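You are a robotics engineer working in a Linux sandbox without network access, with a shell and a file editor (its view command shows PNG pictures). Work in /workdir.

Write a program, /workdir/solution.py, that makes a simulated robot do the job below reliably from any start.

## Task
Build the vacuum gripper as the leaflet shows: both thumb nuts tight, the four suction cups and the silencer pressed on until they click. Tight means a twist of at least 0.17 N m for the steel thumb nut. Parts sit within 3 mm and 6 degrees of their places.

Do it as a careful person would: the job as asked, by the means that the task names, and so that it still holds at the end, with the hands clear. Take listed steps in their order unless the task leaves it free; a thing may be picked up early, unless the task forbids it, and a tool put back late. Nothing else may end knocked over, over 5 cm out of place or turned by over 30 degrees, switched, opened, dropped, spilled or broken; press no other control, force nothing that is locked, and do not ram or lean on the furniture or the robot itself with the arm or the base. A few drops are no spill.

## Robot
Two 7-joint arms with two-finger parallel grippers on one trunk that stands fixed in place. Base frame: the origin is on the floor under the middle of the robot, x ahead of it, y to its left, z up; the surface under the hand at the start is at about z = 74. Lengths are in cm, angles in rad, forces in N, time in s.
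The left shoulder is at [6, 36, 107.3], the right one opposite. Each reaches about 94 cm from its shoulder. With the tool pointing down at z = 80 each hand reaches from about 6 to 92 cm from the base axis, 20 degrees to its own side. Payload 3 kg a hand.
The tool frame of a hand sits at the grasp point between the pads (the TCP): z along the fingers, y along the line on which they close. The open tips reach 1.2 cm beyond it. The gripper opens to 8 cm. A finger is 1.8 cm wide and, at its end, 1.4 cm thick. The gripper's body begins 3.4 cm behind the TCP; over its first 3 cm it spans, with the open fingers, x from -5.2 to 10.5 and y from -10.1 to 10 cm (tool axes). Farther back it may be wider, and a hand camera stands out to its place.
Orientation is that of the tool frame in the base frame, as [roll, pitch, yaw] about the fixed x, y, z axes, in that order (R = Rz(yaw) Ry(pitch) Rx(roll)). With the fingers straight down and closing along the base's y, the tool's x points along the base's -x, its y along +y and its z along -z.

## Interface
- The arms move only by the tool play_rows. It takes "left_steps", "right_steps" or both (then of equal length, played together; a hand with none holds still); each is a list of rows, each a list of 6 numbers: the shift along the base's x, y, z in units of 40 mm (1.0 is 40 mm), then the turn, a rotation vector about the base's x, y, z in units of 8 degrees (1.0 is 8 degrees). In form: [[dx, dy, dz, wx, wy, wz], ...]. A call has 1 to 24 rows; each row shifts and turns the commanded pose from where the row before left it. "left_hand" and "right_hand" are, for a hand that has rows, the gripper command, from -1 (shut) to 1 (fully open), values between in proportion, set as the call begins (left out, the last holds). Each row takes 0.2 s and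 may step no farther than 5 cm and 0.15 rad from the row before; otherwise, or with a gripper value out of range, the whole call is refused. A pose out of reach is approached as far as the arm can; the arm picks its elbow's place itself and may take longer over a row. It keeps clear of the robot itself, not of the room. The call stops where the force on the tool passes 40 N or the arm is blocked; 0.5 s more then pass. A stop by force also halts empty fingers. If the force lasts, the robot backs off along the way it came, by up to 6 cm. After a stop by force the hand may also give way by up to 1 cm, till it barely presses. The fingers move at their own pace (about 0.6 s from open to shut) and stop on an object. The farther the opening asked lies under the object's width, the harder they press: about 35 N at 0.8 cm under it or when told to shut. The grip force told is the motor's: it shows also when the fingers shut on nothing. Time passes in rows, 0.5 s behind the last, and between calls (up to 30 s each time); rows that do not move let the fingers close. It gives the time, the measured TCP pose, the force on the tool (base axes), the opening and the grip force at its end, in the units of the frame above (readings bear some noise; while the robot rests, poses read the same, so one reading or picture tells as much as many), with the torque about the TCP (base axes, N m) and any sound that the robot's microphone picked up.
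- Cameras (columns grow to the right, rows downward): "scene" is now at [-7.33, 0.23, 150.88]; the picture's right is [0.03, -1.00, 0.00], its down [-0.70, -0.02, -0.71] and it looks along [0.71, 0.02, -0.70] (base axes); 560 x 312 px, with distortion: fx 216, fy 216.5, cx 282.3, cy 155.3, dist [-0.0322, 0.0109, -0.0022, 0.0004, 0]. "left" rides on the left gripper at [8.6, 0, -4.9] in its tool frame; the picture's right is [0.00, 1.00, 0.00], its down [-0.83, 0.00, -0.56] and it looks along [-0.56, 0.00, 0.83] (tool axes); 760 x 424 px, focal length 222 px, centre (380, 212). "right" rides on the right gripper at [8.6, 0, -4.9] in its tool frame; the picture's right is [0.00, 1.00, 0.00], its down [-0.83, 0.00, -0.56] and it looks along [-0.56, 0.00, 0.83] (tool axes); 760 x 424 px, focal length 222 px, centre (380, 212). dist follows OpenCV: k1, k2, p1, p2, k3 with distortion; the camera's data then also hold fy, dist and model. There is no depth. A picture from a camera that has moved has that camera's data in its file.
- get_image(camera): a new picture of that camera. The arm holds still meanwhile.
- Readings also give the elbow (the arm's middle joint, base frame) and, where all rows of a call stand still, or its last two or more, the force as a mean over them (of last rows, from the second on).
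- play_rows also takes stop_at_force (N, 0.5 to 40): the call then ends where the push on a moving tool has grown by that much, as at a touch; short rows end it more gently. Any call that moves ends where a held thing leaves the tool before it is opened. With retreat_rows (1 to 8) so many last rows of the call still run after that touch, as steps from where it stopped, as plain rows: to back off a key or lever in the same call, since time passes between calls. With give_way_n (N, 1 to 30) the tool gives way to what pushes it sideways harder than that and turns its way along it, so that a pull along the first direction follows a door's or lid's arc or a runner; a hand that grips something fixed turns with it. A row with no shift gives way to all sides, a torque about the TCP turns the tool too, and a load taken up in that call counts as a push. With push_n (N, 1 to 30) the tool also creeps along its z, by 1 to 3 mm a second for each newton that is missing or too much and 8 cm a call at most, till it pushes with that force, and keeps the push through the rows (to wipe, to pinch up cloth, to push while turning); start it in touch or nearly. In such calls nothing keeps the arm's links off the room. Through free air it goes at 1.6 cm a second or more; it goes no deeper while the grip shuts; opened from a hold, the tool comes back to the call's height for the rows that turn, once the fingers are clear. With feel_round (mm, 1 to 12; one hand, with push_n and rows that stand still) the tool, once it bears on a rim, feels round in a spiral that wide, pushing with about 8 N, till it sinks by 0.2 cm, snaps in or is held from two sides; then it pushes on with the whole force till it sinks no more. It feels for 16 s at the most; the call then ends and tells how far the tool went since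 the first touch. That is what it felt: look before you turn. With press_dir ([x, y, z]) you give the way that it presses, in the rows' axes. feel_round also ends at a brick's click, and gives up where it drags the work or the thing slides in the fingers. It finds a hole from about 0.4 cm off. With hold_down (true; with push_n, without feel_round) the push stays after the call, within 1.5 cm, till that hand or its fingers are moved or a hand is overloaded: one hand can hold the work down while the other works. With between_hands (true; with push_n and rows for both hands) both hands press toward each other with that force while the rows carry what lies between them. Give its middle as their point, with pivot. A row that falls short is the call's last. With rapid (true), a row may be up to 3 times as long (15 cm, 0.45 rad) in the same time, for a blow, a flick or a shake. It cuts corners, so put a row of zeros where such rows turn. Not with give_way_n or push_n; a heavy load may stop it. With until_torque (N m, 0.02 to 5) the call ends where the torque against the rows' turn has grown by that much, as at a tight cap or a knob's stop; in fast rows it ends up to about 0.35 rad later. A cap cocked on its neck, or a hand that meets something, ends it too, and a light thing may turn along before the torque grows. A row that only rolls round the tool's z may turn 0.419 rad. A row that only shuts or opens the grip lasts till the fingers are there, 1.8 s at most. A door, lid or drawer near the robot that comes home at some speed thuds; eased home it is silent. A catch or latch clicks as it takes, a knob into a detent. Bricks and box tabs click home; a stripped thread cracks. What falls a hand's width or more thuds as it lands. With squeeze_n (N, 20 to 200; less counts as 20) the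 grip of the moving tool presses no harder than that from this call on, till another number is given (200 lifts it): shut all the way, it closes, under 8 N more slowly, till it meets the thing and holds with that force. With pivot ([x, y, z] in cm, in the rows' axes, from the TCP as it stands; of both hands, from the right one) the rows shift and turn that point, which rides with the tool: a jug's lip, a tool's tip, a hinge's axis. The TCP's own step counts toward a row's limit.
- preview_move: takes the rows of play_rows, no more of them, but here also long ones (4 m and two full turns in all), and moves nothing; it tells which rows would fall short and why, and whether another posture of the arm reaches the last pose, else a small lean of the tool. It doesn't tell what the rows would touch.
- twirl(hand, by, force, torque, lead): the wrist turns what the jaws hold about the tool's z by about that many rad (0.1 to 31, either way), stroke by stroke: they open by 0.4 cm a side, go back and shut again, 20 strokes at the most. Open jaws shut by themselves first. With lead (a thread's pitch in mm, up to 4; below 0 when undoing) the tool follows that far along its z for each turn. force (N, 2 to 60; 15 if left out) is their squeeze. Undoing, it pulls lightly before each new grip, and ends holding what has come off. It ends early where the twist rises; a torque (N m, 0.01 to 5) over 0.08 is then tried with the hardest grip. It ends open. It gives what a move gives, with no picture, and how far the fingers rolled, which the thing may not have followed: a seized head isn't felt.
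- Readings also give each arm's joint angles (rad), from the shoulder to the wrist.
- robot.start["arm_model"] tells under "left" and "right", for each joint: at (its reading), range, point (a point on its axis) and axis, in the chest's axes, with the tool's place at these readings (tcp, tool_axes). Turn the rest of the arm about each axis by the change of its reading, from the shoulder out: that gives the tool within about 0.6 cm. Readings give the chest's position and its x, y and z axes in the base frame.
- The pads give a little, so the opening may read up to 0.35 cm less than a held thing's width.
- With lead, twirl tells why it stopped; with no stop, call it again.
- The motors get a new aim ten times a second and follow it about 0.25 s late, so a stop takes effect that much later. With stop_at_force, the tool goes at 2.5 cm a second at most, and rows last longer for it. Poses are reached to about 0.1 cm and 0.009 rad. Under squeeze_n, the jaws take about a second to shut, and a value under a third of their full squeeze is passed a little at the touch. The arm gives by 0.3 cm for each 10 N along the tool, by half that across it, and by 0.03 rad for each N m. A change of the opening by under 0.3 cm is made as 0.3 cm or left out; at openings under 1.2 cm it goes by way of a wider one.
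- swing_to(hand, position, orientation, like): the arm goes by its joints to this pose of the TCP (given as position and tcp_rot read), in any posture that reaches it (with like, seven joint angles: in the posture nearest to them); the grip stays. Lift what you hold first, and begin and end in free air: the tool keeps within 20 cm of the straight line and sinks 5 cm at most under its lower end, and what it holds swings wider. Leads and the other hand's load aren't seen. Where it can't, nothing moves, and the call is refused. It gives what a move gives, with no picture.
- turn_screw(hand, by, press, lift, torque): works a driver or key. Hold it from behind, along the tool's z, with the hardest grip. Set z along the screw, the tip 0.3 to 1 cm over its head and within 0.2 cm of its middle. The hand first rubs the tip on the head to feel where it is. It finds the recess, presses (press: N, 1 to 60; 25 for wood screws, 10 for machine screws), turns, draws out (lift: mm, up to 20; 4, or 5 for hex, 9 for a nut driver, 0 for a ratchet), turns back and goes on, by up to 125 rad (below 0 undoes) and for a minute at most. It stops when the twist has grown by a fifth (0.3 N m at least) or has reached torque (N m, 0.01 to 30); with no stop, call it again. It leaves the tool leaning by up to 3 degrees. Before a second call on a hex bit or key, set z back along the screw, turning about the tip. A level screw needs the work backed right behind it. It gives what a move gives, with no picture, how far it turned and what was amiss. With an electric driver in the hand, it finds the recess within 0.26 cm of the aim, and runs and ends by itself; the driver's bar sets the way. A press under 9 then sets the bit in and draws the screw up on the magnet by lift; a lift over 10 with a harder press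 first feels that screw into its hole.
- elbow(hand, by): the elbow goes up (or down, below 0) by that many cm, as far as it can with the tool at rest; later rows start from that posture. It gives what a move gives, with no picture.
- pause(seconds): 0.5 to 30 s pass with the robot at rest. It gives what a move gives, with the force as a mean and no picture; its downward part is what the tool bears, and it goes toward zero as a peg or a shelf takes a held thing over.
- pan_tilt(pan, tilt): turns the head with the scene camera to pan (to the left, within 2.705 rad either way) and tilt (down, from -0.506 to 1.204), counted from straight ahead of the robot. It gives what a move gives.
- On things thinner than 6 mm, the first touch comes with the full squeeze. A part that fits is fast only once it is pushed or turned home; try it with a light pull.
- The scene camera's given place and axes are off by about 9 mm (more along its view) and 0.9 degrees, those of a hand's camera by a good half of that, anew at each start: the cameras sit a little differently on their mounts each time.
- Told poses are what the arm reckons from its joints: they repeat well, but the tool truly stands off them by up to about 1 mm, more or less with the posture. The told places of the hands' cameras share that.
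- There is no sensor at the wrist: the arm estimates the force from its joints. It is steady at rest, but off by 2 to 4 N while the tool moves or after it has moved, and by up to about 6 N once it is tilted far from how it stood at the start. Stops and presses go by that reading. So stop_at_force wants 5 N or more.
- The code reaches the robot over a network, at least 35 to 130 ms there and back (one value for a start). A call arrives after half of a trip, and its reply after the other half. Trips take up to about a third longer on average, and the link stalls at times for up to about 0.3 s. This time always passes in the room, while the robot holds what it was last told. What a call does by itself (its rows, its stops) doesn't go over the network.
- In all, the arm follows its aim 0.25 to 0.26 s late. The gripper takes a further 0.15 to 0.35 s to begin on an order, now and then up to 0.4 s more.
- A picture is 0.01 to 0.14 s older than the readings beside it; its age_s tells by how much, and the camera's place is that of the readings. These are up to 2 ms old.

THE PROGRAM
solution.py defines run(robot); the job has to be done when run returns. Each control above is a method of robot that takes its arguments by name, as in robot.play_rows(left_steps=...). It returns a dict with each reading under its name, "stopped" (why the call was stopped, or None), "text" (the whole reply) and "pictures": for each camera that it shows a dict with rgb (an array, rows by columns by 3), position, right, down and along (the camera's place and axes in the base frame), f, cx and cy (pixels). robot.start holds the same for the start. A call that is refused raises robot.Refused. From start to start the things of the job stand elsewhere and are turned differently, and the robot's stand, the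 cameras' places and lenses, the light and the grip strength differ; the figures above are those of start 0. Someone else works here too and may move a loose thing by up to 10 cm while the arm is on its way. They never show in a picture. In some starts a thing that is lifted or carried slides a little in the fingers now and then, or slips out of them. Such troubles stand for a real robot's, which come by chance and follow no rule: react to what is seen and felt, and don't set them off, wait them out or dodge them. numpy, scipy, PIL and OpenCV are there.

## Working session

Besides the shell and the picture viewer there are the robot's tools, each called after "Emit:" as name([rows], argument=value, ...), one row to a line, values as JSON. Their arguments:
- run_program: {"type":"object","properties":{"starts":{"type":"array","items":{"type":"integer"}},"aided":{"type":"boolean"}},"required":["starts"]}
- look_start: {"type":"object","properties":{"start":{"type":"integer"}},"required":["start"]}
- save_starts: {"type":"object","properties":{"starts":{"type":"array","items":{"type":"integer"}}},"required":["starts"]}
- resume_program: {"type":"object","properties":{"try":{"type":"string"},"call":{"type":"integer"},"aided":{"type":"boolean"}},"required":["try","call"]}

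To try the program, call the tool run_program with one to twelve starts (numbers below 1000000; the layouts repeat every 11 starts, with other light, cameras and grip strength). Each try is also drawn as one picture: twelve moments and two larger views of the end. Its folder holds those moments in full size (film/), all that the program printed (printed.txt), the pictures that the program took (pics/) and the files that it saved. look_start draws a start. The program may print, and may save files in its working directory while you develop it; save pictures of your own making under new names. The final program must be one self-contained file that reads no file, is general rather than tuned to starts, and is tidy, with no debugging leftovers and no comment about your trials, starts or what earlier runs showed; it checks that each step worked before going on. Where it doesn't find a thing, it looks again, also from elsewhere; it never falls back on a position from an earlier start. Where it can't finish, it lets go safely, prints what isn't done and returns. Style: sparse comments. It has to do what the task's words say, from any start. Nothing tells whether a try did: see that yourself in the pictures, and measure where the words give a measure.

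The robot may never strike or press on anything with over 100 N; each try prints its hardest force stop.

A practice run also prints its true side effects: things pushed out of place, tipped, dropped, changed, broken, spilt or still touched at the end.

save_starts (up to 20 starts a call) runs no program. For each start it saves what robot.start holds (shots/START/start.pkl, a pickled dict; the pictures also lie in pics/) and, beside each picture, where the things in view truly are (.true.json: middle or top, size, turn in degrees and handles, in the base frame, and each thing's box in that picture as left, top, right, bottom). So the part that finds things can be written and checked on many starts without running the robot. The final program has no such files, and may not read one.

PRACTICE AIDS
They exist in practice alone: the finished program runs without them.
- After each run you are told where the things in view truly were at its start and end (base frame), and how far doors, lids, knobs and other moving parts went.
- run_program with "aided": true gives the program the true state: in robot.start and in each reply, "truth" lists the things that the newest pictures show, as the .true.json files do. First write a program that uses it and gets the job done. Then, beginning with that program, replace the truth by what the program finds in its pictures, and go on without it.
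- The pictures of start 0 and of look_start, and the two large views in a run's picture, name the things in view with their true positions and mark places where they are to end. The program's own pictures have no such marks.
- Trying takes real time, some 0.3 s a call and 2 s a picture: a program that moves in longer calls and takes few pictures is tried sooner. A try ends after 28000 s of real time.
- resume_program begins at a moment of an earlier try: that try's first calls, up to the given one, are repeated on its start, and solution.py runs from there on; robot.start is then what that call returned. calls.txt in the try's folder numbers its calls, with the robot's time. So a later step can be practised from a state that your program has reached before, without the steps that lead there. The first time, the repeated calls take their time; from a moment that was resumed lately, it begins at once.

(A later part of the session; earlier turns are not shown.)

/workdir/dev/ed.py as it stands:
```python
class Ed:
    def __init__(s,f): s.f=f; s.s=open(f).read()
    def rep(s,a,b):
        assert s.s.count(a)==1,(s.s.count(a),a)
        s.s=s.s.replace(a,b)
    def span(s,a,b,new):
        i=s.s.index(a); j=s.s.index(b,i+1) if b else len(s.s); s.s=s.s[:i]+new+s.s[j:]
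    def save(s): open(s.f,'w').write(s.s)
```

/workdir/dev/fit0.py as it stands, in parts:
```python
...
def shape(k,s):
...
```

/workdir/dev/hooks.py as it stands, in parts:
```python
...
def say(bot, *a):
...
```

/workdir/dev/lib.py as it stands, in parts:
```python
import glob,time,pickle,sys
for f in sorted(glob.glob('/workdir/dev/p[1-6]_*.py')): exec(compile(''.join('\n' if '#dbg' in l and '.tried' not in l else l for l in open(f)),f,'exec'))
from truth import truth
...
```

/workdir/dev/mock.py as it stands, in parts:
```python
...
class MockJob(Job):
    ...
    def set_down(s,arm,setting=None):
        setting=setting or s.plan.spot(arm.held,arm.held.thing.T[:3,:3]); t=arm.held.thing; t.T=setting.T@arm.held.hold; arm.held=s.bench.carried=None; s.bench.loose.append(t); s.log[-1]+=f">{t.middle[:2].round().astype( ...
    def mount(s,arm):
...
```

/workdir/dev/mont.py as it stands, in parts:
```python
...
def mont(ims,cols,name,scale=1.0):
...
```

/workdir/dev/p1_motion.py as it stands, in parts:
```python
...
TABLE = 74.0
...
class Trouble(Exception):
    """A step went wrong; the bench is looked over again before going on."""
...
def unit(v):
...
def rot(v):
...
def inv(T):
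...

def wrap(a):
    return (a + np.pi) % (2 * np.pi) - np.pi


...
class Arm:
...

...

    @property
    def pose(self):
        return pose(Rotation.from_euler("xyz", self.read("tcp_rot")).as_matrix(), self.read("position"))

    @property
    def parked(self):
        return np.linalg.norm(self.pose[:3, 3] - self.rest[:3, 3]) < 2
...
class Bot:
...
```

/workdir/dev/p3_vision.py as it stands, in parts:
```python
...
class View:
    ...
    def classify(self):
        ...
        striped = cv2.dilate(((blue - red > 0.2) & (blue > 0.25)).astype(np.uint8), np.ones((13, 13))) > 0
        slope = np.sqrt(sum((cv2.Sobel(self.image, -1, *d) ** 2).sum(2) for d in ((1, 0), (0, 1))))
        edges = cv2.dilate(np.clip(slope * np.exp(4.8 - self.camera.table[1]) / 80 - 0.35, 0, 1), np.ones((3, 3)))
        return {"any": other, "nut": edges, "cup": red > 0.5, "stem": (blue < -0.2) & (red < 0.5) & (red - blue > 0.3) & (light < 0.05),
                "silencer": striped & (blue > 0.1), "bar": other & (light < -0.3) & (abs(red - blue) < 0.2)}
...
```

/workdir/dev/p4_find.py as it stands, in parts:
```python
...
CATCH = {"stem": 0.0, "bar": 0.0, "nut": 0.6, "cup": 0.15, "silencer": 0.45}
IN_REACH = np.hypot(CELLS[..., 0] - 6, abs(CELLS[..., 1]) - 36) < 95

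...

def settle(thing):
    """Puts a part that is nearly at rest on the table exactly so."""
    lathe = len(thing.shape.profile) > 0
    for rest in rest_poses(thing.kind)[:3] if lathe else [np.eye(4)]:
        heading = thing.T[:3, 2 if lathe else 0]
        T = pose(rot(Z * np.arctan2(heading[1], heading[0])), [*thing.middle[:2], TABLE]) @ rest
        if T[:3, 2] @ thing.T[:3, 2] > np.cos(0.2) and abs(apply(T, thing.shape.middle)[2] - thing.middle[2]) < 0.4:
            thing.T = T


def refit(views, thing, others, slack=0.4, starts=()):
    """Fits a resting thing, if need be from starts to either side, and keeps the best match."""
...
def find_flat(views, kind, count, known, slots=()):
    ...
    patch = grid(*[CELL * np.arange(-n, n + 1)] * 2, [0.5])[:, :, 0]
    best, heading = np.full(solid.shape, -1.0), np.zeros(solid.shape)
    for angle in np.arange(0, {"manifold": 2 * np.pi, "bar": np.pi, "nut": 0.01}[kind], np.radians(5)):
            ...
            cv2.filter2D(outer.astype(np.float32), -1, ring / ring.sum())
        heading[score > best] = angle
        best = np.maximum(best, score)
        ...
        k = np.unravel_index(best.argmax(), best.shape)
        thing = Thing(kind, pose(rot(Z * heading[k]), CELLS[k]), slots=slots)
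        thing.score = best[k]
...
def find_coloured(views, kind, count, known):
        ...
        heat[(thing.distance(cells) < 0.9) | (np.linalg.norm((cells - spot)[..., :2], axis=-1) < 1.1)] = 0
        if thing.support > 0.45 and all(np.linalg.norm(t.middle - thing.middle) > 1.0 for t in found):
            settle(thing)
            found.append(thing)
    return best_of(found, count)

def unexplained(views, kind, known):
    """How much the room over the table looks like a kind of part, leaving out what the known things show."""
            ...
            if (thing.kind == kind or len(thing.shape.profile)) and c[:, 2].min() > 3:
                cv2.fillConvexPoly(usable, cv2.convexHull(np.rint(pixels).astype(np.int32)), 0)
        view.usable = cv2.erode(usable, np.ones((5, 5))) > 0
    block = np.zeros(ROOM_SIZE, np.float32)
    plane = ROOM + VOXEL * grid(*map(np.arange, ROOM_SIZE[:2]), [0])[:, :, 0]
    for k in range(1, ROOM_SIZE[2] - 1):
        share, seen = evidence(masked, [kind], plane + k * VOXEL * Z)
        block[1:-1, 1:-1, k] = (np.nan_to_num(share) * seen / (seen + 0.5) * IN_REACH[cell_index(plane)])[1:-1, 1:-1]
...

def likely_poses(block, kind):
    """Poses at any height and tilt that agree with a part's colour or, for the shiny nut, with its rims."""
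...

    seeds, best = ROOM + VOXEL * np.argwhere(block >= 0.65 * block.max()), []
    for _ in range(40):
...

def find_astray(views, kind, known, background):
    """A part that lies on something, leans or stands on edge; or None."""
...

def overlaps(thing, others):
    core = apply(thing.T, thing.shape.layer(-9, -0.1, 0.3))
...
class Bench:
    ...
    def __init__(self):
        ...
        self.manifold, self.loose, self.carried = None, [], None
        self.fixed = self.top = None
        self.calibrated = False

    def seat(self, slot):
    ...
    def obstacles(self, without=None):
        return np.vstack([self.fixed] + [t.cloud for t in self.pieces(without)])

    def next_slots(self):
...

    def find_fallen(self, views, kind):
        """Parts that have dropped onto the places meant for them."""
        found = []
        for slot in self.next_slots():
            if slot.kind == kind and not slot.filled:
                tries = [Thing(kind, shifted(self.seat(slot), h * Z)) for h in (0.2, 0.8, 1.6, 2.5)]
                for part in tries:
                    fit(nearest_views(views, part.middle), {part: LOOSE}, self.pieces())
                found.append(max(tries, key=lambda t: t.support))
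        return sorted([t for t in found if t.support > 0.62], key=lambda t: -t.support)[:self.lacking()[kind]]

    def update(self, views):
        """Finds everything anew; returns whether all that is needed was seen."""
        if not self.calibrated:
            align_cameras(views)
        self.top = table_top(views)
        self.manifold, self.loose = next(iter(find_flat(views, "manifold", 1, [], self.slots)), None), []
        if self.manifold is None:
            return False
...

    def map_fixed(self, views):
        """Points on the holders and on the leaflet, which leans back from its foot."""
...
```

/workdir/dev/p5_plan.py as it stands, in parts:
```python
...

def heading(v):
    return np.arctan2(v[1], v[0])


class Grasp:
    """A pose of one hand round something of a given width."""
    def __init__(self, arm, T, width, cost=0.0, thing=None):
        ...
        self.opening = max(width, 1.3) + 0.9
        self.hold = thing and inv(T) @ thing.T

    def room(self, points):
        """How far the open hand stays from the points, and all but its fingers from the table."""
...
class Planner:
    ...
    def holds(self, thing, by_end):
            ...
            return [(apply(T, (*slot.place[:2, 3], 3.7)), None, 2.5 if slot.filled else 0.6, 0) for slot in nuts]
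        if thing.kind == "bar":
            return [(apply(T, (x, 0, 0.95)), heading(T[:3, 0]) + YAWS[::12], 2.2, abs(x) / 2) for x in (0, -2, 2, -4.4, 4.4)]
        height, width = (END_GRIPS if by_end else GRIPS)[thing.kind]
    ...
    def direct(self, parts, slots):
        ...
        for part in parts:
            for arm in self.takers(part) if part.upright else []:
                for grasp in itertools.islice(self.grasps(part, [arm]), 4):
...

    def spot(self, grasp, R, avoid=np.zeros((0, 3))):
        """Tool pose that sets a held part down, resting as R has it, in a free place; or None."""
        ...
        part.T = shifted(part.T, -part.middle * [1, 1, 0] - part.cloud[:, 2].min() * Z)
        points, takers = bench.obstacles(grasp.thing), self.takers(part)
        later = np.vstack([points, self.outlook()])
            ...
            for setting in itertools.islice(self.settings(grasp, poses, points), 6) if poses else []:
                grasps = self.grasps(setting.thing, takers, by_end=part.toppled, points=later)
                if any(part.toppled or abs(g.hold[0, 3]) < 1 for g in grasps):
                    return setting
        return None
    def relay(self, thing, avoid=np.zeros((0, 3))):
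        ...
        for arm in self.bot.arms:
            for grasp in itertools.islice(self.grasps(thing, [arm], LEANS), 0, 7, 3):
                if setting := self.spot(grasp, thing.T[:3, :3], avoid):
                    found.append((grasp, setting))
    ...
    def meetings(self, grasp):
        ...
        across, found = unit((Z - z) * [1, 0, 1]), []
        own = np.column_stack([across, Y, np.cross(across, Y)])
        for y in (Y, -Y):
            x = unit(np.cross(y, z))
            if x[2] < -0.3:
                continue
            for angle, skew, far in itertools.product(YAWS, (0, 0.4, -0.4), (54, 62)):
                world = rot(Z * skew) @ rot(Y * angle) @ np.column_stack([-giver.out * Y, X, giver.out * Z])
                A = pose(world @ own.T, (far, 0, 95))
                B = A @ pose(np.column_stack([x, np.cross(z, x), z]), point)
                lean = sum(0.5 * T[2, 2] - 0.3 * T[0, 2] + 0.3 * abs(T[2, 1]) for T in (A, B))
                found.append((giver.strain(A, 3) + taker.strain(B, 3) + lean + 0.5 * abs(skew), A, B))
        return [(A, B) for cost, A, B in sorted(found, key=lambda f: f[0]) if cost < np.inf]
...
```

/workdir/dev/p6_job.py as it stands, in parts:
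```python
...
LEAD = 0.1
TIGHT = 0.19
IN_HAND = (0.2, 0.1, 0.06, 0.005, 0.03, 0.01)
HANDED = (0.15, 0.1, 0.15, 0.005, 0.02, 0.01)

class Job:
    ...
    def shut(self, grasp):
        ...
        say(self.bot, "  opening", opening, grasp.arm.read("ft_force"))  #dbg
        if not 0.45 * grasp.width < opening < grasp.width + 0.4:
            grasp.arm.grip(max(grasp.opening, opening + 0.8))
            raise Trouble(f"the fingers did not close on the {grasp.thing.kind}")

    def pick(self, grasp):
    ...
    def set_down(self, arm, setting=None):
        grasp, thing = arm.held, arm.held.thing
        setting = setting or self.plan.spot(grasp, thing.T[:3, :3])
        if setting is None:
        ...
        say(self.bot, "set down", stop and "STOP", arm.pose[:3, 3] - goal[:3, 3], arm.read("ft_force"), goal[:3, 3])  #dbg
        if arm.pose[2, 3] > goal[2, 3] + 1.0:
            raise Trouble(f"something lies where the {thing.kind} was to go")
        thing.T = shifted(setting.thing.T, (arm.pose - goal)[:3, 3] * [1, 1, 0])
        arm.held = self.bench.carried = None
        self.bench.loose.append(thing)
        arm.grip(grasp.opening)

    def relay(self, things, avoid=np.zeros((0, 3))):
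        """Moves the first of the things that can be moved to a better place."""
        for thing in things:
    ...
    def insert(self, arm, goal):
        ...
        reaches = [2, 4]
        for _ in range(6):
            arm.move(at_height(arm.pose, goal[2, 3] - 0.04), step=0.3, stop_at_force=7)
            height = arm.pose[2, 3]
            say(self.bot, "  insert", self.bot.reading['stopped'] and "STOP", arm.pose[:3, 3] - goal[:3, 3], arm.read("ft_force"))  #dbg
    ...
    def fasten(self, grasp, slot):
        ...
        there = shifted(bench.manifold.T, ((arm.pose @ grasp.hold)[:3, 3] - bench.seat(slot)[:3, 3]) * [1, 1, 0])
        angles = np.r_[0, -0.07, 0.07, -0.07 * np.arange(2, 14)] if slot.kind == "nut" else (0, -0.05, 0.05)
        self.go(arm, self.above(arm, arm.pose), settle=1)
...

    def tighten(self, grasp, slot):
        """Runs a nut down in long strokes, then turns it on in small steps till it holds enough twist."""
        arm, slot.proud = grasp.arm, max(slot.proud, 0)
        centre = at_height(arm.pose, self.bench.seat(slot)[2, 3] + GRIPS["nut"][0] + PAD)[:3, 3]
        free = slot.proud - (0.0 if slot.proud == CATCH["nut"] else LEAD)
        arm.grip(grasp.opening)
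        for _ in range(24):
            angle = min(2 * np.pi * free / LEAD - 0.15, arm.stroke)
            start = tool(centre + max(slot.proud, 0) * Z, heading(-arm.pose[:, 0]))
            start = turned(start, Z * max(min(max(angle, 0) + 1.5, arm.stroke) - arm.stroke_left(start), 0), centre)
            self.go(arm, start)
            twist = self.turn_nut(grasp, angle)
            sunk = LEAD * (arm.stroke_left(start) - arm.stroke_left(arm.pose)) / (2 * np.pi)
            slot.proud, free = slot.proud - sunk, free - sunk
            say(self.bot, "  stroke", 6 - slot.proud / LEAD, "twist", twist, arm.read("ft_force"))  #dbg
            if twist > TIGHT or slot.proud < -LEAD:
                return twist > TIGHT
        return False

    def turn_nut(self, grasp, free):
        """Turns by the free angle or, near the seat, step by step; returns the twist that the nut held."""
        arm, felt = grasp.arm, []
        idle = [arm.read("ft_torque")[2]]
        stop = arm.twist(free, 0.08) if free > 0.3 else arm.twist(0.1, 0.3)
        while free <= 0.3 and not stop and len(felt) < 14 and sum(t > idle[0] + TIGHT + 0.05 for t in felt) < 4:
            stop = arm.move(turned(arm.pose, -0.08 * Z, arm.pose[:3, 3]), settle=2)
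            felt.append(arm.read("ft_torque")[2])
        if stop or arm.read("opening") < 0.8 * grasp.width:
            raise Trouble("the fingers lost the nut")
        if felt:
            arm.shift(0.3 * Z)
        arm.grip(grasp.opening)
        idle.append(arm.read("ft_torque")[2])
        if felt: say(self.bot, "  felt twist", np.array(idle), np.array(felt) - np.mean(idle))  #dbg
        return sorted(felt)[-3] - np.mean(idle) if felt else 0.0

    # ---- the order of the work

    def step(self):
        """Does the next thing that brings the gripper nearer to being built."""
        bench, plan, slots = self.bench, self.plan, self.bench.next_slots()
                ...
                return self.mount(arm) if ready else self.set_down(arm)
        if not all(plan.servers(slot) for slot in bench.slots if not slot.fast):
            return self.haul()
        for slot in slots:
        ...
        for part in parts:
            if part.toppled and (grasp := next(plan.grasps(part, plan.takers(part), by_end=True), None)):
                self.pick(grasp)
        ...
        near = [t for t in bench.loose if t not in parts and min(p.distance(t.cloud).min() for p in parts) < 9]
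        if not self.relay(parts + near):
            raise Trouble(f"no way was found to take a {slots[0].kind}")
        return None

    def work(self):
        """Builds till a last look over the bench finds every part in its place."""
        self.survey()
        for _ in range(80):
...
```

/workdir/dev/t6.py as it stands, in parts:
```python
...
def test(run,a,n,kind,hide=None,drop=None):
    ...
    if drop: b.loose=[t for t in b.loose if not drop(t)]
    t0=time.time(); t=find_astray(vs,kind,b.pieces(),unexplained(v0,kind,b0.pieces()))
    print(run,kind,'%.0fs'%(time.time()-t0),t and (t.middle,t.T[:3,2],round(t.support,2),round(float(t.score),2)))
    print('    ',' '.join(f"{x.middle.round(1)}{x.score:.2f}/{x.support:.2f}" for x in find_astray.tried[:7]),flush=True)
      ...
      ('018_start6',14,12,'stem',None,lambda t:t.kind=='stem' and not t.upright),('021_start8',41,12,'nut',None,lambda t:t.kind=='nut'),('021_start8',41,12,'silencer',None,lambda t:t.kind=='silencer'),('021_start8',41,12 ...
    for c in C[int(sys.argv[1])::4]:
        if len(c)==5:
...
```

```bash
cd /workdir/dev; cp -r /workdir/dev /workdir/dev_bak6; cat > /tmp/e1.py <<'EOF'
import sys; sys.path.insert(0,'/workdir/dev')
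from ed import Ed
e=Ed('p2_shapes.py')
e.rep('''    @property
    def upright(self):''','''    @property
    def axis(self):
        return self.T[:3, 0 if self.kind == "bar" else 2]

    @property
    def upright(self):''')
e.save()

e=Ed('p4_find.py')
e.rep('''all(np.linalg.norm(t.middle - thing.middle) > 1.0 for t in found):
            settle(thing)
''','''all(np.linalg.norm(t.middle - thing.middle) > 1.0 for t in known + found if t.kind == kind):
            settle(thing)
''')
e.span('def settle(thing):','def refit(','''def settle(thing):
    """Puts a part that is nearly at rest on the table exactly so; any other is astray."""
    thing.astray = True
    for rest in rest_poses(thing.kind)[:3] if thing.kind in TURNED else [np.eye(4)]:
        T = pose(rot(Z * heading(thing.axis)), [*thing.middle[:2], TABLE]) @ rest
        if T[:3, 2] @ thing.T[:3, 2] > np.cos(0.2) and abs(apply(T, thing.shape.middle)[2] - thing.middle[2]) < 0.4:
            thing.T, thing.astray = T, False


''')
e.rep('''IN_REACH =''','''TURNED = ("stem", "cup", "silencer")
IN_REACH =''')
e.rep('''    best, heading = np.full(solid.shape, -1.0), np.zeros(solid.shape)''','''    best, angles = np.full(solid.shape, -1.0), np.zeros(solid.shape)''')
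e.rep('heading[score > best] = angle','angles[score > best] = angle')
e.rep('rot(Z * heading[k])','rot(Z * angles[k])')
e.rep('''                cv2.fillConvexPoly(usable, cv2.convexHull(np.rint(pixels).astype(np.int32)), 0)
''','''                cv2.fillConvexPoly(usable, cv2.convexHull(np.rint(pixels).astype(np.int32)), 0)
            elif kind == "nut":
                edges = apply(thing.T, thing.shape.edges[:, :3])
                for pixel in view.project(np.vstack([edges, edges - DECK * Z * (thing.kind == "manifold")]))[0]:
                    cv2.circle(usable, tuple(np.rint(pixel).astype(int).tolist()), 1, 0, -1)
''')
e.span('def find_astray(','def overlaps(','''def find_astray(views, kind, known, background, least):
    """A part that lies on something, leans or stands on edge."""
    tried, found = [], []
    for score, T in likely_poses(np.maximum(unexplained(views, kind, known) - background, 0), kind):
        thing = Thing(kind, T)
        if kind not in TURNED and T[2, 2] < 0:
            thing.T = turned(T, np.pi * T[:3, 0], thing.middle)
        if all(np.linalg.norm(thing.middle - middle) > 0.6 or thing.axis @ axis < 0.85 for middle, axis in tried):
            tried.append((thing.middle, thing.axis))
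            thing.score = score
            for reaches in ((6, 5, 4), (3, 2, 2)):
                fit(nearest_views(views, thing.middle), {thing: LOOSE}, known, reaches)
            found.append(thing)
            if len(tried) == 16:
                break
    find_astray.tried = found  #dbg
    least = max(least, 0.7 * (kind == "nut"))
    found = best_of([t for t in found if t.support > least and t.score > 0.25 and not overlaps(t, known)], 1)
    for thing in found:
        settle(thing)
    return found


''')
e.rep('''        self.fixed = self.top = None
        self.calibrated = False
''','''        self.fixed = self.top = None
        self.first_views, self.first_things, self.backgrounds = [], [], {}
''')
e.rep('''        return np.vstack([self.fixed] + [t.cloud for t in self.pieces(without)])
''','''        fixed = self.fixed.copy()
        if without in self.loose and (floor := without.cloud[:, 2].min()) > TABLE + 0.5:
            under = without.distance(fixed) < 6
            fixed[under, 2] = np.minimum(fixed[under, 2], floor)
        return np.vstack([fixed] + [t.cloud for t in self.pieces(without)])
''')
e.span('    def update(self, views):','    def map_fixed(','''    def background(self, kind):
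        """What looked like this kind of part at the outset without being one."""
        if kind not in self.backgrounds:
            self.backgrounds[kind] = unexplained(self.first_views, kind, self.first_things)
        return self.backgrounds[kind]

    def update(self, views):
        """Finds everything anew; returns whether all that is needed was seen."""
        first = not self.first_views
        if first:
            align_cameras(views)
        self.top = table_top(views)
        self.manifold, self.loose = next(iter(find_flat(views, "manifold", 1, [], self.slots)), None), []
        if self.manifold is None:
            return False
        clamped = any(slot.kind == "nut" and slot.fast for slot in self.slots)
        for slot in self.slots:
            if slot.filled and not (clamped and slot.kind in ("stem", "bar")):
                self.inspect(nearest_views(views, self.manifold.middle), slot)
        for least in (0.7, 0.5):
            for kind in ("bar", "stem", "nut", "cup", "silencer"):
                if kind in self.lacking():
                    finder = find_coloured if kind in TURNED else find_flat
                    self.loose += finder(views, kind, self.lacking()[kind], self.pieces())
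                    if first:
                        fit(views, {t: FLAT for t in self.things()}, reaches=(6, 5, 3, 2, 2), calibrate=True)
            for thing in [self.manifold] + self.loose:
                refit(nearest_views(views, thing.middle), thing, self.things())
            self.loose = [t for t in self.loose if t.support > least]
            for kind in [] if first else self.lacking():
                self.loose += self.find_fallen(views, kind)
                if kind in self.lacking():
                    self.loose += find_astray(views, kind, self.pieces(), self.background(kind), least)
            if not self.lacking():
                break
        if first:
            self.first_views, self.first_things = list(views), [t.at(t.T) for t in self.pieces()]
        self.map_fixed(views)
        return not self.lacking()

''')
e.save()

e=Ed('p5_plan.py')
e.rep('''def heading(v):
    return np.arctan2(v[1], v[0])


''','''def odd_holds(thing):
    """Holds across and along a part that leans or lies in a tight place, also off its middle."""
    found, length = [], np.ptp(thing.cloud @ thing.axis)
    for turn, skew in itertools.product(YAWS[::6], (0, 0.35, -0.35)):
        yaw = heading(thing.axis) + turn + skew
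        R = rot(Z * yaw)
        local = (thing.cloud - thing.middle) @ R
        span = 0.6 + abs(thing.axis @ R[:, 0]) * max(length / 2 - 0.9, 0)
        for off, up in itertools.product((0, 0.5, -0.5, 1, -1), (0, 0.45)):
            slab = local[abs(local[:, 0] - off * span) < 0.9]
            (_, y, z), width = (slab.min(0) + slab.max(0)) / 2, np.ptp(slab[:, 1])
            if width < 6:
                cost = 1.5 * abs(off) + 4 * abs(skew) + 2 * up + 0.4 * width
                found.append((thing.middle + R @ (off * span, y, z + up), [yaw], width, cost))
    return found


def eased(thing):
    """The turn in which to let a part go, so that one that is astray comes to lie properly."""
    z = thing.T[:3, 2]
    lying = abs(z[2]) < 0.75 and thing.kind in TURNED
    v = swing(z, unit(z * [1, 1, 0]) if lying else Z * np.copysign(1, z[2]))
    return rot(thing.astray * unit(v) * min(np.linalg.norm(v), 0.7)) @ thing.T[:3, :3]


''')
e.rep('''        if thing.kind == "bar":
            return [(apply(T, (x''','''        if thing.astray:
            return odd_holds(thing)
        if thing.kind == "bar":
            return [(apply(T, (x''')
e.span('    def spot(self','        points, takers =','''    def spot(self, grasp, avoid=np.zeros((0, 3))):
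        """Tool pose that sets a held part down in a free place, or None."""
        bench, R, astray = self.bench, eased(grasp.thing), grasp.thing.astray
        part = Thing(grasp.thing.kind, pose(R))
        part.T = shifted(part.T, -part.middle * [1, 1, 0] - part.cloud[:, 2].min() * Z)
        if astray:
            low = apply(part.T @ inv(grasp.hold), corners(hand_boxes(grasp.opening)))[:, 2]
            part.T = shifted(part.T, Z * max(0.2, 0.3 - low[:48].min(), 0.7 - low[48:].min()))
            if part.cloud[:, 2].min() > 4:
                return None
''')
e.rep('''                grasps = self.grasps(setting.thing, takers, by_end=part.toppled, points=later)
                if any(part.toppled or abs(g.hold[0, 3]) < 1 for g in grasps):
''','''                if astray or any(part.toppled or abs(g.hold[0, 3]) < 1
                                 for g in self.grasps(setting.thing, takers, by_end=part.toppled, points=later)):
''')
e.rep('''itertools.islice(self.grasps(thing, [arm], LEANS), 0, 7, 3):
                if setting := self.spot(grasp, thing.T[:3, :3], avoid):''','''itertools.islice(self.grasps(thing, [arm], LEANS), 0, 30 if thing.astray else 7, 3):
                if setting := self.spot(grasp, avoid):''')
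e.rep('''        own = np.column_stack([across, Y, np.cross(across, Y)])
''','''        own = np.column_stack([across, Y, np.cross(across, Y)])
        gap = np.minimum(distance_map(self.bench.obstacles()), ndimage.distance_transform_edt(self.bench.top) * CELL - 2)
        places = grid((62, 66, 70), (0, 6, -6), [95]).reshape(-1, 3)
        freest = max(places, key=lambda p: gap[cell_index(p)] - 0.2 * abs(p[1]))
''')
e.rep('''            for angle, skew, far in itertools.product(YAWS, (0, 0.4, -0.4), (54, 62)):''','''            for angle, skew, (place, cost) in itertools.product(YAWS, (0, 0.4, -0.4), ((freest, 0), ((58, 0, 95), 0.2))):''')
e.rep('A = pose(world @ own.T, (far, 0, 95))','A = pose(world @ own.T, place)')
e.rep('+ lean + 0.5 * abs(skew), A, B))','+ lean + cost + 0.5 * abs(skew), A, B))')
e.save()

e=Ed('p1_motion.py')
e.rep('''def wrap(a):''','''def heading(v):
    return np.arctan2(v[1], v[0])


def wrap(a):''')
e.save()
EOF
python /tmp/e1.py; grep -n "calibrated" *.py | grep -v "^p4" | head; grep -n "def twist" -A6 p1_motion.py
```

```text
vw.py:29:        b.calibrated=True; b.manifold=Thing('manifold',st['manifold'],slots=b.slots); b.loose=[Thing(*x) for x in st['loose']]
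123:    def twisted(self):
124-        """Whether the upper arm has turned far from its first posture."""
125-        return abs(self.read("joint angles")[2] - self.posture[2]) > 1.1
126-
127-    def wrist(self, T):
128-        """Wrist point, reach to spare and last joint's angle for tool poses T."""
129-        z = T[..., :3, 2]
--
193:    def twist(self, angle, push):
194-        """Shuts the fingers, bears down and turns clockwise."""
195-        T, n = shifted(self.pose, -push * Z), int(np.ceil(angle / 0.4))
196-        turns = [turned(T, -Z * angle * k / n, T[:3, 3]) for k in range(n + 1)]
197-        return self.bot.play({self: [self.pose] * 5 + turns + turns[-1:] * 2}, {self: 0}, rapid=False)
198-
199-    def swing_to(self, T):
```

```bash
cd /workdir/dev; cat > /tmp/e2.py <<'EOF'
import sys; sys.path.insert(0,'/workdir/dev')
from ed import Ed
e=Ed('p4_find.py')
e.span('    def find_fallen(','    def background(','''    def find_fallen(self, views, kind):
        """Takes note of a part that has dropped onto or into a place meant for it."""
        found = []
        for slot, height in itertools.product(self.next_slots(), (0.2, 0.8, 1.6, 2.5)):
            if slot.kind == kind and not slot.filled:
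                found.append((Thing(kind, shifted(self.seat(slot), height * Z)), slot))
                fit(nearest_views(views, found[-1][0].middle), {found[-1][0]: LOOSE}, self.pieces())
        for part, slot in sorted(found, key=lambda f: -f[0].support)[:1]:
            offset = (part.T - self.seat(slot))[:3, 3]
            if part.support < 0.62:
                break
            if part.upright and np.hypot(*offset[:2]) < 0.2 and offset[2] < CATCH[kind] + 0.3:
                slot.filled, slot.proud = True, offset[2]
            else:
                part.astray = True
                self.loose.append(part)

''')
e.rep('self.loose += self.find_fallen(views, kind)','self.find_fallen(views, kind)')
e.save()

e=Ed('p1_motion.py')
e.span('    def twist(self','    def swing_to(','''    def twist(self, angle, push, step=0.4):
        """Shuts the fingers, bears down and turns clockwise."""
        T, n = shifted(self.pose, -push * Z), int(np.ceil(angle / step))
        turns = [turned(T, -Z * angle * k / n, T[:3, 3]) for k in range(n + 1)]
        return self.bot.play({self: [self.pose] * 5 + turns + turns[-1:] * 2}, {self: 0}, rapid=False)

''')
e.save()

e=Ed('p5_plan.py')
e.rep('''        self.hold = thing and inv(T) @ thing.T
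''','''        self.hold = thing and inv(T) @ thing.T
        self.balked = False
''')
e.save()

e=Ed('p6_job.py')
e.rep('''        if not 0.45 * grasp.width < opening < grasp.width + 0.4:
            grasp.arm.grip(max(grasp.opening, opening + 0.8))
            raise Trouble(f"the fingers did not close on the {grasp.thing.kind}")
''','''        if grasp.thing.astray and opening > 0.35:
            grasp.width = opening
        if not 0.45 * grasp.width < opening < grasp.width + 0.4:
            grasp.arm.grip(max(grasp.opening, opening + 0.8))
            raise Trouble(f"the fingers did not close on the {grasp.thing.kind}")
''')
e.rep('self.plan.spot(grasp, thing.T[:3, :3])','self.plan.spot(grasp)')
e.rep('''        if arm.pose[2, 3] > goal[2, 3] + 1.0:
            raise Trouble(f"something lies where the {thing.kind} was to go")
''','''        if arm.pose[2, 3] > goal[2, 3] + 1.0 and not (grasp.balked or thing.astray):
            grasp.balked = True
            raise Trouble(f"the {thing.kind} did not get down to the table")
''')
e.rep('''        self.bench.loose.append(thing)
        arm.grip(grasp.opening)
''','''        self.bench.loose.append(thing)
        arm.grip(grasp.opening + 1.2 * thing.astray)
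        if thing.astray or grasp.balked:
            self.survey()
''')
e.rep('''        angles = np.r_[0, -0.07, 0.07, -0.07 * np.arange(2, 14)] if''','''        angles = np.r_[0, -0.07, 0.07, -0.07 * np.arange(2, 24)] if''')
e.span('    def tighten(self','    # ---- the order of the work','''    def tighten(self, grasp, slot):
        """Runs a nut down in long strokes, turns it on in small steps till it holds the twist, and pulls it up."""
        arm, slot.proud = grasp.arm, max(slot.proud, 0)
        centre = at_height(arm.pose, self.bench.seat(slot)[2, 3] + NUT_GRIP)[:3, 3]
        free, idle = slot.proud - (0.0 if slot.proud == CATCH["nut"] else LEAD), []

        def regrip(angle):
            arm.grip(grasp.opening)
            idle.append(arm.read("ft_torque")[2])
            start = tool(centre + max(slot.proud, 0) * Z, heading(-arm.pose[:, 0]))
            start = turned(start, Z * max(min(angle + 1.5, arm.stroke) - arm.stroke_left(start), 0), centre)
            self.go(arm, start)
            idle.append(arm.read("ft_torque")[2])
            return arm.stroke_left(start)

        for _ in range(24):
            angle = np.clip(2 * np.pi * free / LEAD - 0.15, 0, arm.stroke)
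            before = regrip(angle + 1.0)
            felt = self.turn_nut(grasp, angle, np.mean(idle[-12:]))
            sunk = LEAD * (before - arm.stroke_left(arm.pose)) / (2 * np.pi)
            slot.proud, free = slot.proud - sunk, free - sunk
            say(self.bot, "  stroke", 6 - slot.proud / LEAD, "twist", felt, arm.read("ft_force"))  #dbg
            if felt > TIGHT or slot.proud < -LEAD:
                break
        for _ in range(2 * (felt > TIGHT)):
            regrip(0)
            arm.twist(0.45, 0.3, step=0.1)
            say(self.bot, "  pulled up", arm.read("ft_torque")[2] - np.mean(idle[-12:]), arm.read("ft_force"), arm.pose[2, 3])  #dbg
            arm.shift(0.2 * Z)
        return felt > TIGHT

    def turn_nut(self, grasp, free, idle):
        """Turns by the free angle or, near the seat, step by step; returns the twist that the nut held."""
        arm, felt = grasp.arm, []
        stop = arm.twist(free, 0.08) if free > 0.3 else arm.twist(0.1, 0.3)
        while free <= 0.3 and not stop and len(felt) < 14 and sum(t > TIGHT + 0.03 for t in felt) < 3:
            stop = arm.move(turned(arm.pose, -0.08 * Z, arm.pose[:3, 3]), settle=2)
            felt.append(arm.read("ft_torque")[2] - idle)
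        if stop or arm.read("opening") < 0.8 * grasp.width:
            raise Trouble("the fingers lost the nut")
        if felt:
            arm.shift(0.3 * Z)
        if felt: say(self.bot, "  felt twist", idle, np.array(felt))  #dbg
        return sorted(felt)[-3] if felt else 0.0

''')
e.rep('''TIGHT = 0.19
''','''TIGHT = 0.19
NUT_GRIP = 1.7
''')
e.rep('''        if not all(plan.servers(slot) for slot in bench.slots if not slot.fast):
''','''        if self.relay([thing for thing in bench.loose if thing.astray]):
            return None
        if not all(plan.servers(slot) for slot in bench.slots if not slot.fast):
''')
e.rep('''        if not self.relay(parts + near):
            raise Trouble(f"no way was found to take a {slots[0].kind}")
        return None
''','''        if not self.relay(parts + near):
            for part in parts:
                part.astray = True
            if not self.relay(parts):
                raise Trouble(f"no way was found to take a {slots[0].kind}")
        return None
''')
e.rep('''            if part.toppled and (grasp''','''            if part.toppled and not part.astray and (grasp''')
e.rep('for _ in range(6):\n        try:\n            job.work()','for _ in range(12):\n        try:\n            job.work()')
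e.save()
e=Ed('p5_plan.py')
e.rep('for arm in self.takers(part) if part.upright else []:','for arm in self.takers(part) if part.upright and not part.astray else []:')
e.save()
e=Ed('vw.py'); e.rep('b.calibrated=True; ',''); e.save()
e=Ed('t6.py'); e.rep("t=find_astray(vs,kind,b.pieces(),unexplained(v0,kind,b0.pieces()))","t=(find_astray(vs,kind,b.pieces(),unexplained(v0,kind,b0.pieces()),0.5) or [None])[0]"); e.rep("round(float(t.score),2)))","round(float(t.score),2),t.astray))"); e.save()
e=Ed('mock.py'); e.rep("s.plan.spot(arm.held,arm.held.thing.T[:3,:3])","s.plan.spot(arm.held)"); e.save()
EOF
python /tmp/e2.py; export OMP_NUM_THREADS=1; for k in 0 1 2 3; do timeout 500 python t6.py $k > /tmp/t6_$k.txt 2>&1 & done; wait; cat /tmp/t6_*.txt | cut -c1-260
```

```text
020_start6 bar 48s (array([70.69, 15.77, 75.17]), array([0.4 , 0.91, 0.  ]), np.float64(0.74), 0.73, True)
     [70.7 15.8 75.2]0.73/0.74 [70.7 15.8 75.2]0.70/0.73 [70.7 15.8 75.2]0.68/0.74 [70.7 15.8 75.6]0.68/0.62 [71.3 15.5 75.2]0.68/0.66 [70.1 16.  75.2]0.66/0.68 [70.5 15.8 75.5]0.65/0.58
021_start8 stem 35s None
     [ 69.  -22.1  76.4]0.21/0.29 [ 68.9 -22.   77.3]0.21/0.19 [ 68.5 -22.2  77.6]0.19/0.17 [ 70.  -22.1  75.9]0.18/0.21 [ 68.8 -22.1  77.7]0.18/0.11 [ 68.7 -22.4  77. ]0.17/0.15 [ 69.3 -22.6  77.1]0.16/0.13
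018_start6 stem 23s (array([72.58, 10.46, 76.54]), array([-0.99,  0.08, -0.08]), np.float64(0.92), 0.52, True)
     [72.6 10.5 76.5]0.52/0.92 [73.6 10.4 76.7]0.50/0.50 [74.  10.3 76.5]0.42/0.44 [72.6 10.7 77.2]0.42/0.63
  true [68.28 -1.62 77.5 ]
021_start8 nut 34s None
     [71.5 -1.4 77.4]0.34/0.44 [71.7 -0.8 77.4]0.34/0.36 [71.9 -0.9 77.5]0.33/0.32 [71.7 -0.8 77.4]0.33/0.31 [72.7 -1.4 77.4]0.33/0.31 [70.8 -0.6 77.1]0.32/0.34 [72.4 -1.3 77.4]0.32/0.31
021_start8 nut 36s None
     [71.8 -0.9 77.3]0.35/0.35 [71.4 -1.3 77.4]0.34/0.44 [71.8 -0.8 77.6]0.34/0.34 [71.  -0.6 77.2]0.33/0.27 [71.6 -0.7 77.4]0.33/0.30 [72.5 -1.4 77.3]0.33/0.28 [70.5 -0.3 77.3]0.32/0.34
021_start8 nut 32s (array([ 65.62, -22.48,  74.7 ]), array([0., 0., 1.]), np.float64(0.98), 0.64, False)
     [ 65.6 -22.5  74.7]0.64/0.98 [ 65.8 -22.6  75.5]0.58/0.41 [ 65.6 -22.3  75.5]0.54/0.46 [ 65.8 -22.5  75.7]0.54/0.54 [ 65.6 -22.4  75.5]0.52/0.29 [ 65.6 -22.3  75.7]0.49/0.34 [ 65.5 -22.4  75.7]0.49/0.28
  true [62.82 -2.22 77.5 ]
021_start3 nut 36s (array([57.61, -8.12, 75.62]), array([-0.19,  0.12,  0.97]), np.float64(0.8), 0.37, True)
     [65.  -3.4 77.2]0.37/0.31 [65.1 -3.4 77.5]0.37/0.38 [57.6 -8.1 75.6]0.37/0.80 [65.8 -2.9 77.2]0.36/0.37 [64.8 -3.3 77.2]0.36/0.46 [65.6 -3.1 77.5]0.36/0.27 [66.  -3.3 77.3]0.36/0.33
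021_start8 bar 39s None
     [94.5  3.  80.5]0.17/0.28 [94.6  1.5 80.5]0.16/0.27 [93.8  1.3 80.5]0.16/0.26 [94.7  1.4 80.1]0.15/0.27 [95.5 -5.1 78.6]0.15/0.36 [94.1 -2.  79.8]0.15/0.30 [94.7  2.3 80.4]0.15/0.27
021_start8 silencer 30s (array([86.7 , 10.49, 74.75]), array([ 0.03, -1.  ,  0.  ]), np.float64(0.87), 0.7, False)
     [86.7  9.3 74.8]0.73/0.43 [86.7  9.4 74.8]0.73/0.64 [86.7 10.6 74.8]0.72/0.69 [86.9 10.5 74.8]0.71/0.40 [86.5  9.5 75. ]0.71/0.46 [86.8 10.4 74.7]0.71/0.36 [86.6 11.  74.9]0.70/0.36
  true [ 81.16 -17.87  77.5 ]
021_start5 nut 35s None
     [ 79.4 -15.8  77.2]0.42/0.34 [ 79.4 -15.8  77.3]0.40/0.38 [ 79.4 -15.8  77.1]0.40/0.38 [ 79.4 -15.7  77.4]0.40/0.34 [ 79.7 -15.4  78.3]0.40/0.27 [ 79.8 -16.   77.1]0.40/0.35 [ 79.2 -15.8  77.3]0.39/0.48
021_start8 cup 33s None
     [93.4 -7.  80. ]0.20/0.08 [94.  -7.4 80.3]0.20/0.09 [94.4 -7.1 80. ]0.20/0.08 [93.5 -6.5 80.4]0.20/0.14 [93.6 -6.1 80.1]0.19/0.08 [94.4 -7.1 80. ]0.18/0.07 [93.5 -6.7 80.7]0.18/0.05
021_start8 cup 34s (array([ 68.64, -22.15,  74.96]), array([-0.98, -0.01,  0.21]), np.float64(0.92), 0.83, False)
     [ 68.5 -22.2  74.7]0.84/0.30 [ 68.6 -22.1  75. ]0.83/0.92 [ 68.6 -22.2  75. ]0.82/0.45 [ 68.7 -22.1  75. ]0.81/0.51 [ 68.4 -22.1  74.8]0.81/0.41 [ 68.4 -22.2  74.9]0.80/0.45 [ 68.3 -22.   75.1]0.80/0.41
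```

```bash
cd /workdir/dev; cat > /tmp/v.py <<'EOF'
import sys; sys.path.insert(0,'/workdir/dev')
from vw import *
ims=[]
for run,a in (('021_start8',41),('021_start3',57),('021_start5',43)):
    vs,_,_=getviews(run,a,a+11); _,b,_=getview(run,a+12)
    m=b.manifold.middle
    for v in nearest_views(vs,m)[:4]:
        p=v.project(m[None]+Z)[0][0].astype(int); x0,y0=max(p[0]-90,0),max(p[1]-70,0)
        im=(255*(np.clip(v.image,0,255)/255)**.75).astype('u1')[y0:y0+140,x0:x0+180]
        ims.append(cv2.resize(im,None,fx=2.2,fy=2.2,interpolation=cv2.INTER_CUBIC))
mont(ims,4,'nutsv')
EOF
python /tmp/v.py; ls /workdir/pics/nutsv*
```

```text
/workdir/pics/nutsv.png
```

View /workdir/pics/nutsv.png

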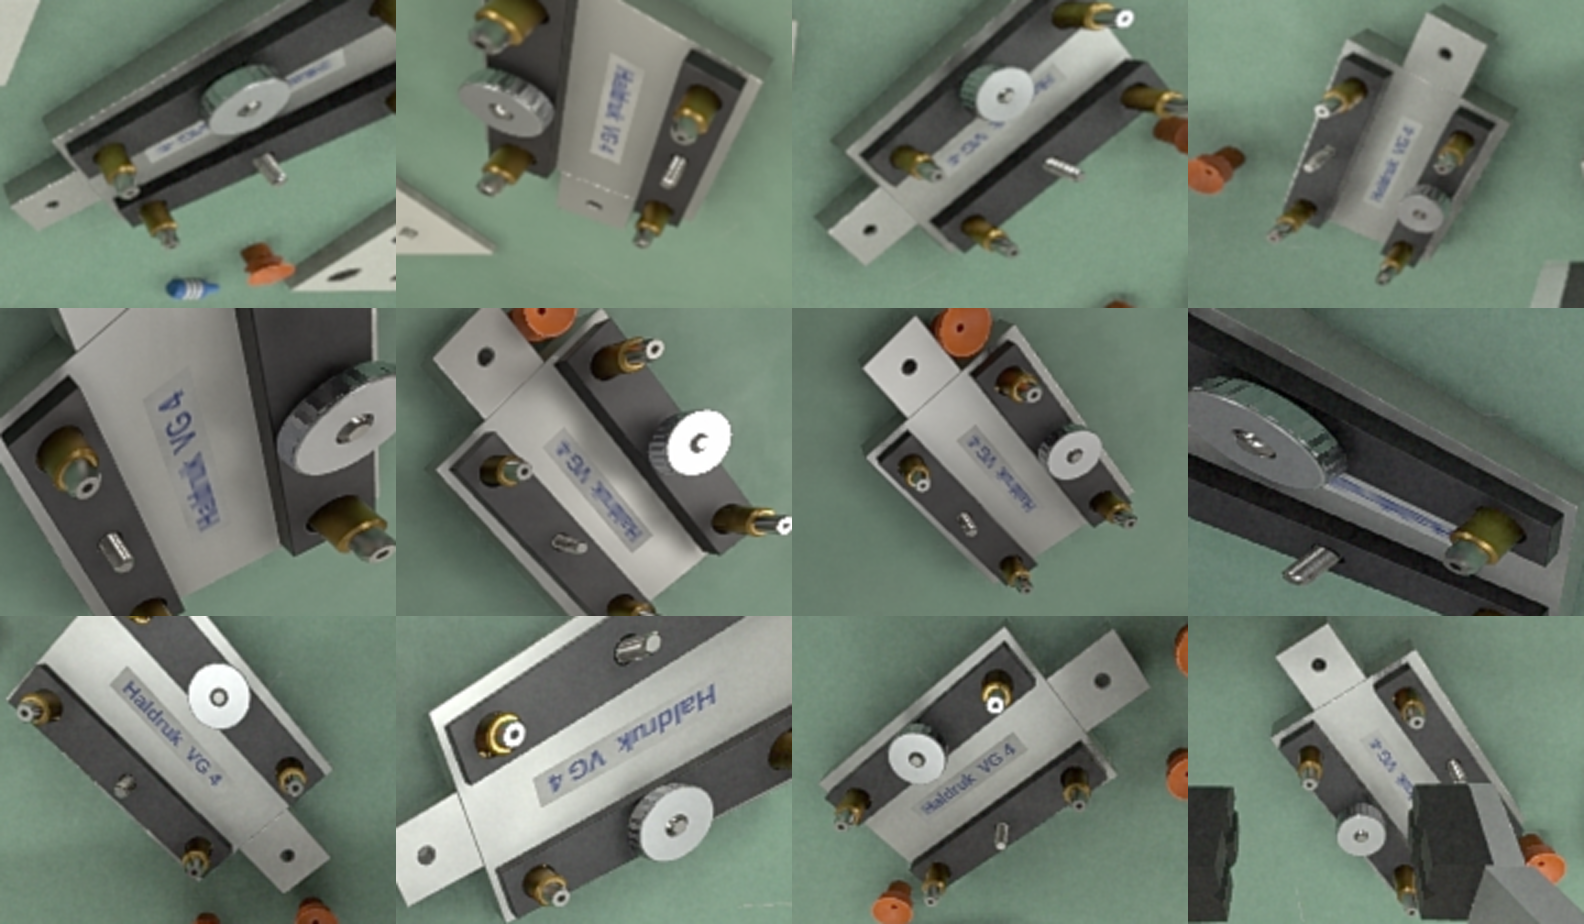

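```bash
cd /workdir/dev; cat > /tmp/e3.py <<'EOF'
import sys; sys.path.insert(0,'/workdir/dev')
from ed import Ed
e=Ed('p3_vision.py')
e.span('        slope = np.sqrt(sum((cv2.Sobel','        return {"any"','''        slope = (cv2.Sobel(self.image, -1, 0, 1) - 1j * cv2.Sobel(self.image, -1, 1, 0)) * np.exp(4.8 - self.camera.table[1])
        along, strength = (ndimage.gaussian_filter(s.sum(2), 1.0) for s in (slope ** 2, abs(slope) ** 2))
        self.grain = (along / (strength + 3000)).astype(np.complex64)
''')
e.rep('"nut": edges, ','"nut": abs(self.grain), ')
e.save()
e=Ed('p4_find.py')
e.rep('''            elif kind == "nut":
                edges = apply(thing.T, thing.shape.edges[:, :3])
                for pixel in view.project(np.vstack([edges, edges - DECK * Z * (thing.kind == "manifold")]))[0]:
                    cv2.circle(usable, tuple(np.rint(pixel).astype(int).tolist()), 1, 0, -1)
''','')
e.span('def likely_poses(','    seeds, best =','''def rim_match(views, R, centres):
    """How well the pictures' edges run along the rim of a nut's near face, for many poses at once."""
    total, seen = 0.0, 0.5
    for view in views:
        sight = view.T[:3, 3] - centres
        faces = centres + 0.7 * R[..., 2] * np.sign((sight * R[..., 2]).sum(-1, keepdims=True))
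        pixels = view.project(faces[..., None, :] + 1.25 * radial(ROUND[::2]) @ R.swapaxes(-1, -2))[0]
        along = unit(np.roll(pixels, 1, -2) - np.roll(pixels, -1, -2)) @ [1, -1j]
        w = abs((unit(sight) * R[..., 2]).sum(-1)) * (20 / np.maximum(np.linalg.norm(sight, axis=-1), 20)) ** 2
        total = total + w * (view.sample(view.grain, pixels) * along ** 2).real.mean(-1)
        seen = seen + w * view.sample(view.usable, pixels).mean(-1)
    return total / seen


def likely_poses(views, block, kind):
    """Poses at any height and tilt that agree with a part's colour or, for the shiny nut, with its rim."""
    shape, random = SHAPES[kind], np.random.default_rng(0)
    plus, minus = (random.permutation(p)[:64] - shape.middle for p in (shape.layer(-9, -0.12, 0.3), shape.layer(0.2, 0.5, 0.4)))
    if kind == "nut":
        plus = 1.25 * radial(ROUND) + 0.7 * Z

    def scores(R, centres):
        if kind == "nut":
            return rim_match(views, R, centres)
        inside, around = (block[voxel_index(centres[..., None, :] + p @ R.swapaxes(-1, -2))].mean(-1) for p in (plus, minus))
        return inside - 0.5 * around

''')
e.rep('likely_poses(np.maximum(unexplained(views, kind, known) - background, 0), kind)','likely_poses(views, np.maximum(unexplained(views, kind) - background, 0), kind)')
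e.rep('''    tried, found = [], []
    for score, T in''','''    tried, found, whole, views = [], [], views, masked(views, kind, known)
    for score, T in''')
e.rep('unexplained(views, kind) - background','unexplained(views, kind, known) - background')
e.rep('fit(nearest_views(views, thing.middle), {thing: LOOSE}, known, reaches)','fit(nearest_views(whole, thing.middle), {thing: LOOSE}, known, reaches)')
e.span('def unexplained(','    block = np.zeros(ROOM_SIZE','''def masked(views, kind, known):
    """The views without the known things that could be taken for this kind of part."""
    views = [copy.copy(view) for view in views]
    for view in views:
        usable = view.usable.astype(np.uint8)
        for thing in known:
            pixels, c = view.project(thing.cloud)
            if (thing.kind == kind or len(thing.shape.profile)) and c[:, 2].min() > 3:
                cv2.fillConvexPoly(usable, cv2.convexHull(np.rint(pixels).astype(np.int32)), 0)
        view.usable = cv2.erode(usable, np.ones((5, 5))) > 0
    return views


def unexplained(views, kind, known):
    """How much the room over the table looks like a kind of part, outside the known things."""
''')
e.rep('evidence(masked, [kind], plane','evidence(views, [kind], plane')
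e.rep('unexplained(self.first_views, kind, self.first_things)','unexplained(masked(self.first_views, kind, self.first_things), kind, self.first_things)')
e.save()
e=Ed('t6.py'); e.rep("unexplained(v0,kind,b0.pieces())","unexplained(masked(v0,kind,b0.pieces()),kind,b0.pieces())"); e.rep("for c in C[int(sys.argv[1])::4]:","for c in [c for c in C if len(sys.argv)<3 or c[3]==sys.argv[2]][int(sys.argv[1])::4]:"); e.save()
EOF
python /tmp/e3.py; export OMP_NUM_THREADS=1; rm /tmp/t6_*; for k in 0 1 2 3; do timeout 500 python t6.py $k nut > /tmp/t6_$k.txt 2>&1 & done; wait; cat /tmp/t6_*.txt | cut -c1-260
```

```text
  true [68.28 -1.62 77.5 ]
021_start8 nut 63s (array([68.31, -1.62, 77.48]), array([-0.04,  0.01,  1.  ]), np.float64(0.79), 0.53, True)
     [68.3 -1.6 77.5]0.53/0.79 [68.7  5.6 75.7]0.44/0.40 [64.7  1.7 75.7]0.42/0.49 [68.2 -1.3 77.3]0.42/0.58 [68.5  5.9 76.6]0.41/0.42 [64.7  1.2 75.7]0.40/0.49 [68.8 -0.8 77. ]0.40/0.58
021_start8 nut 23s (array([ 65.62, -22.48,  74.7 ]), array([0., 0., 1.]), np.float64(0.98), 0.73, False)
     [ 65.6 -22.5  74.7]0.73/0.98
  true [62.82 -2.22 77.5 ]
021_start3 nut 63s (array([62.84, -2.23, 77.47]), array([-0.02,  0.02,  1.  ]), np.float64(0.89), 0.64, True)
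     [62.8 -2.2 77.5]0.64/0.89 [57.6 -8.1 75.6]0.62/0.80 [57.6 -7.8 75.2]0.51/0.61 [57.5 -7.5 75.5]0.49/0.51 [63.  -1.9 77.4]0.47/0.53 [63.7 -9.5 75.9]0.47/0.52 [63.5 -9.9 75.3]0.47/0.63
  true [ 81.16 -17.87  77.5 ]
021_start5 nut 62s (array([ 81.19, -17.89,  77.44]), array([0.  , 0.03, 1.  ]), np.float64(0.95), 0.73, True)
     [ 81.2 -17.9  77.4]0.73/0.95 [ 81.2 -17.9  77.4]0.57/0.93 [ 77.5 -20.4  75.9]0.51/0.56 [ 74.3 -15.5  75.8]0.51/0.54 [ 77.1 -20.4  75.2]0.48/0.84 [ 77.6 -20.8  75.5]0.47/0.58 [ 82.2 -18.   76.9]0.46/0.72
021_start8 nut 63s None
     [68.6  5.7 75.9]0.44/0.51 [64.9  1.5 76.2]0.42/0.47 [68.5  5.8 75.3]0.42/0.70 [68.5  5.8 76.5]0.41/0.46 [64.6  1.2 75.7]0.39/0.47 [64.5  1.4 74.8]0.39/0.78 [64.7  1.5 76.5]0.37/0.44
```

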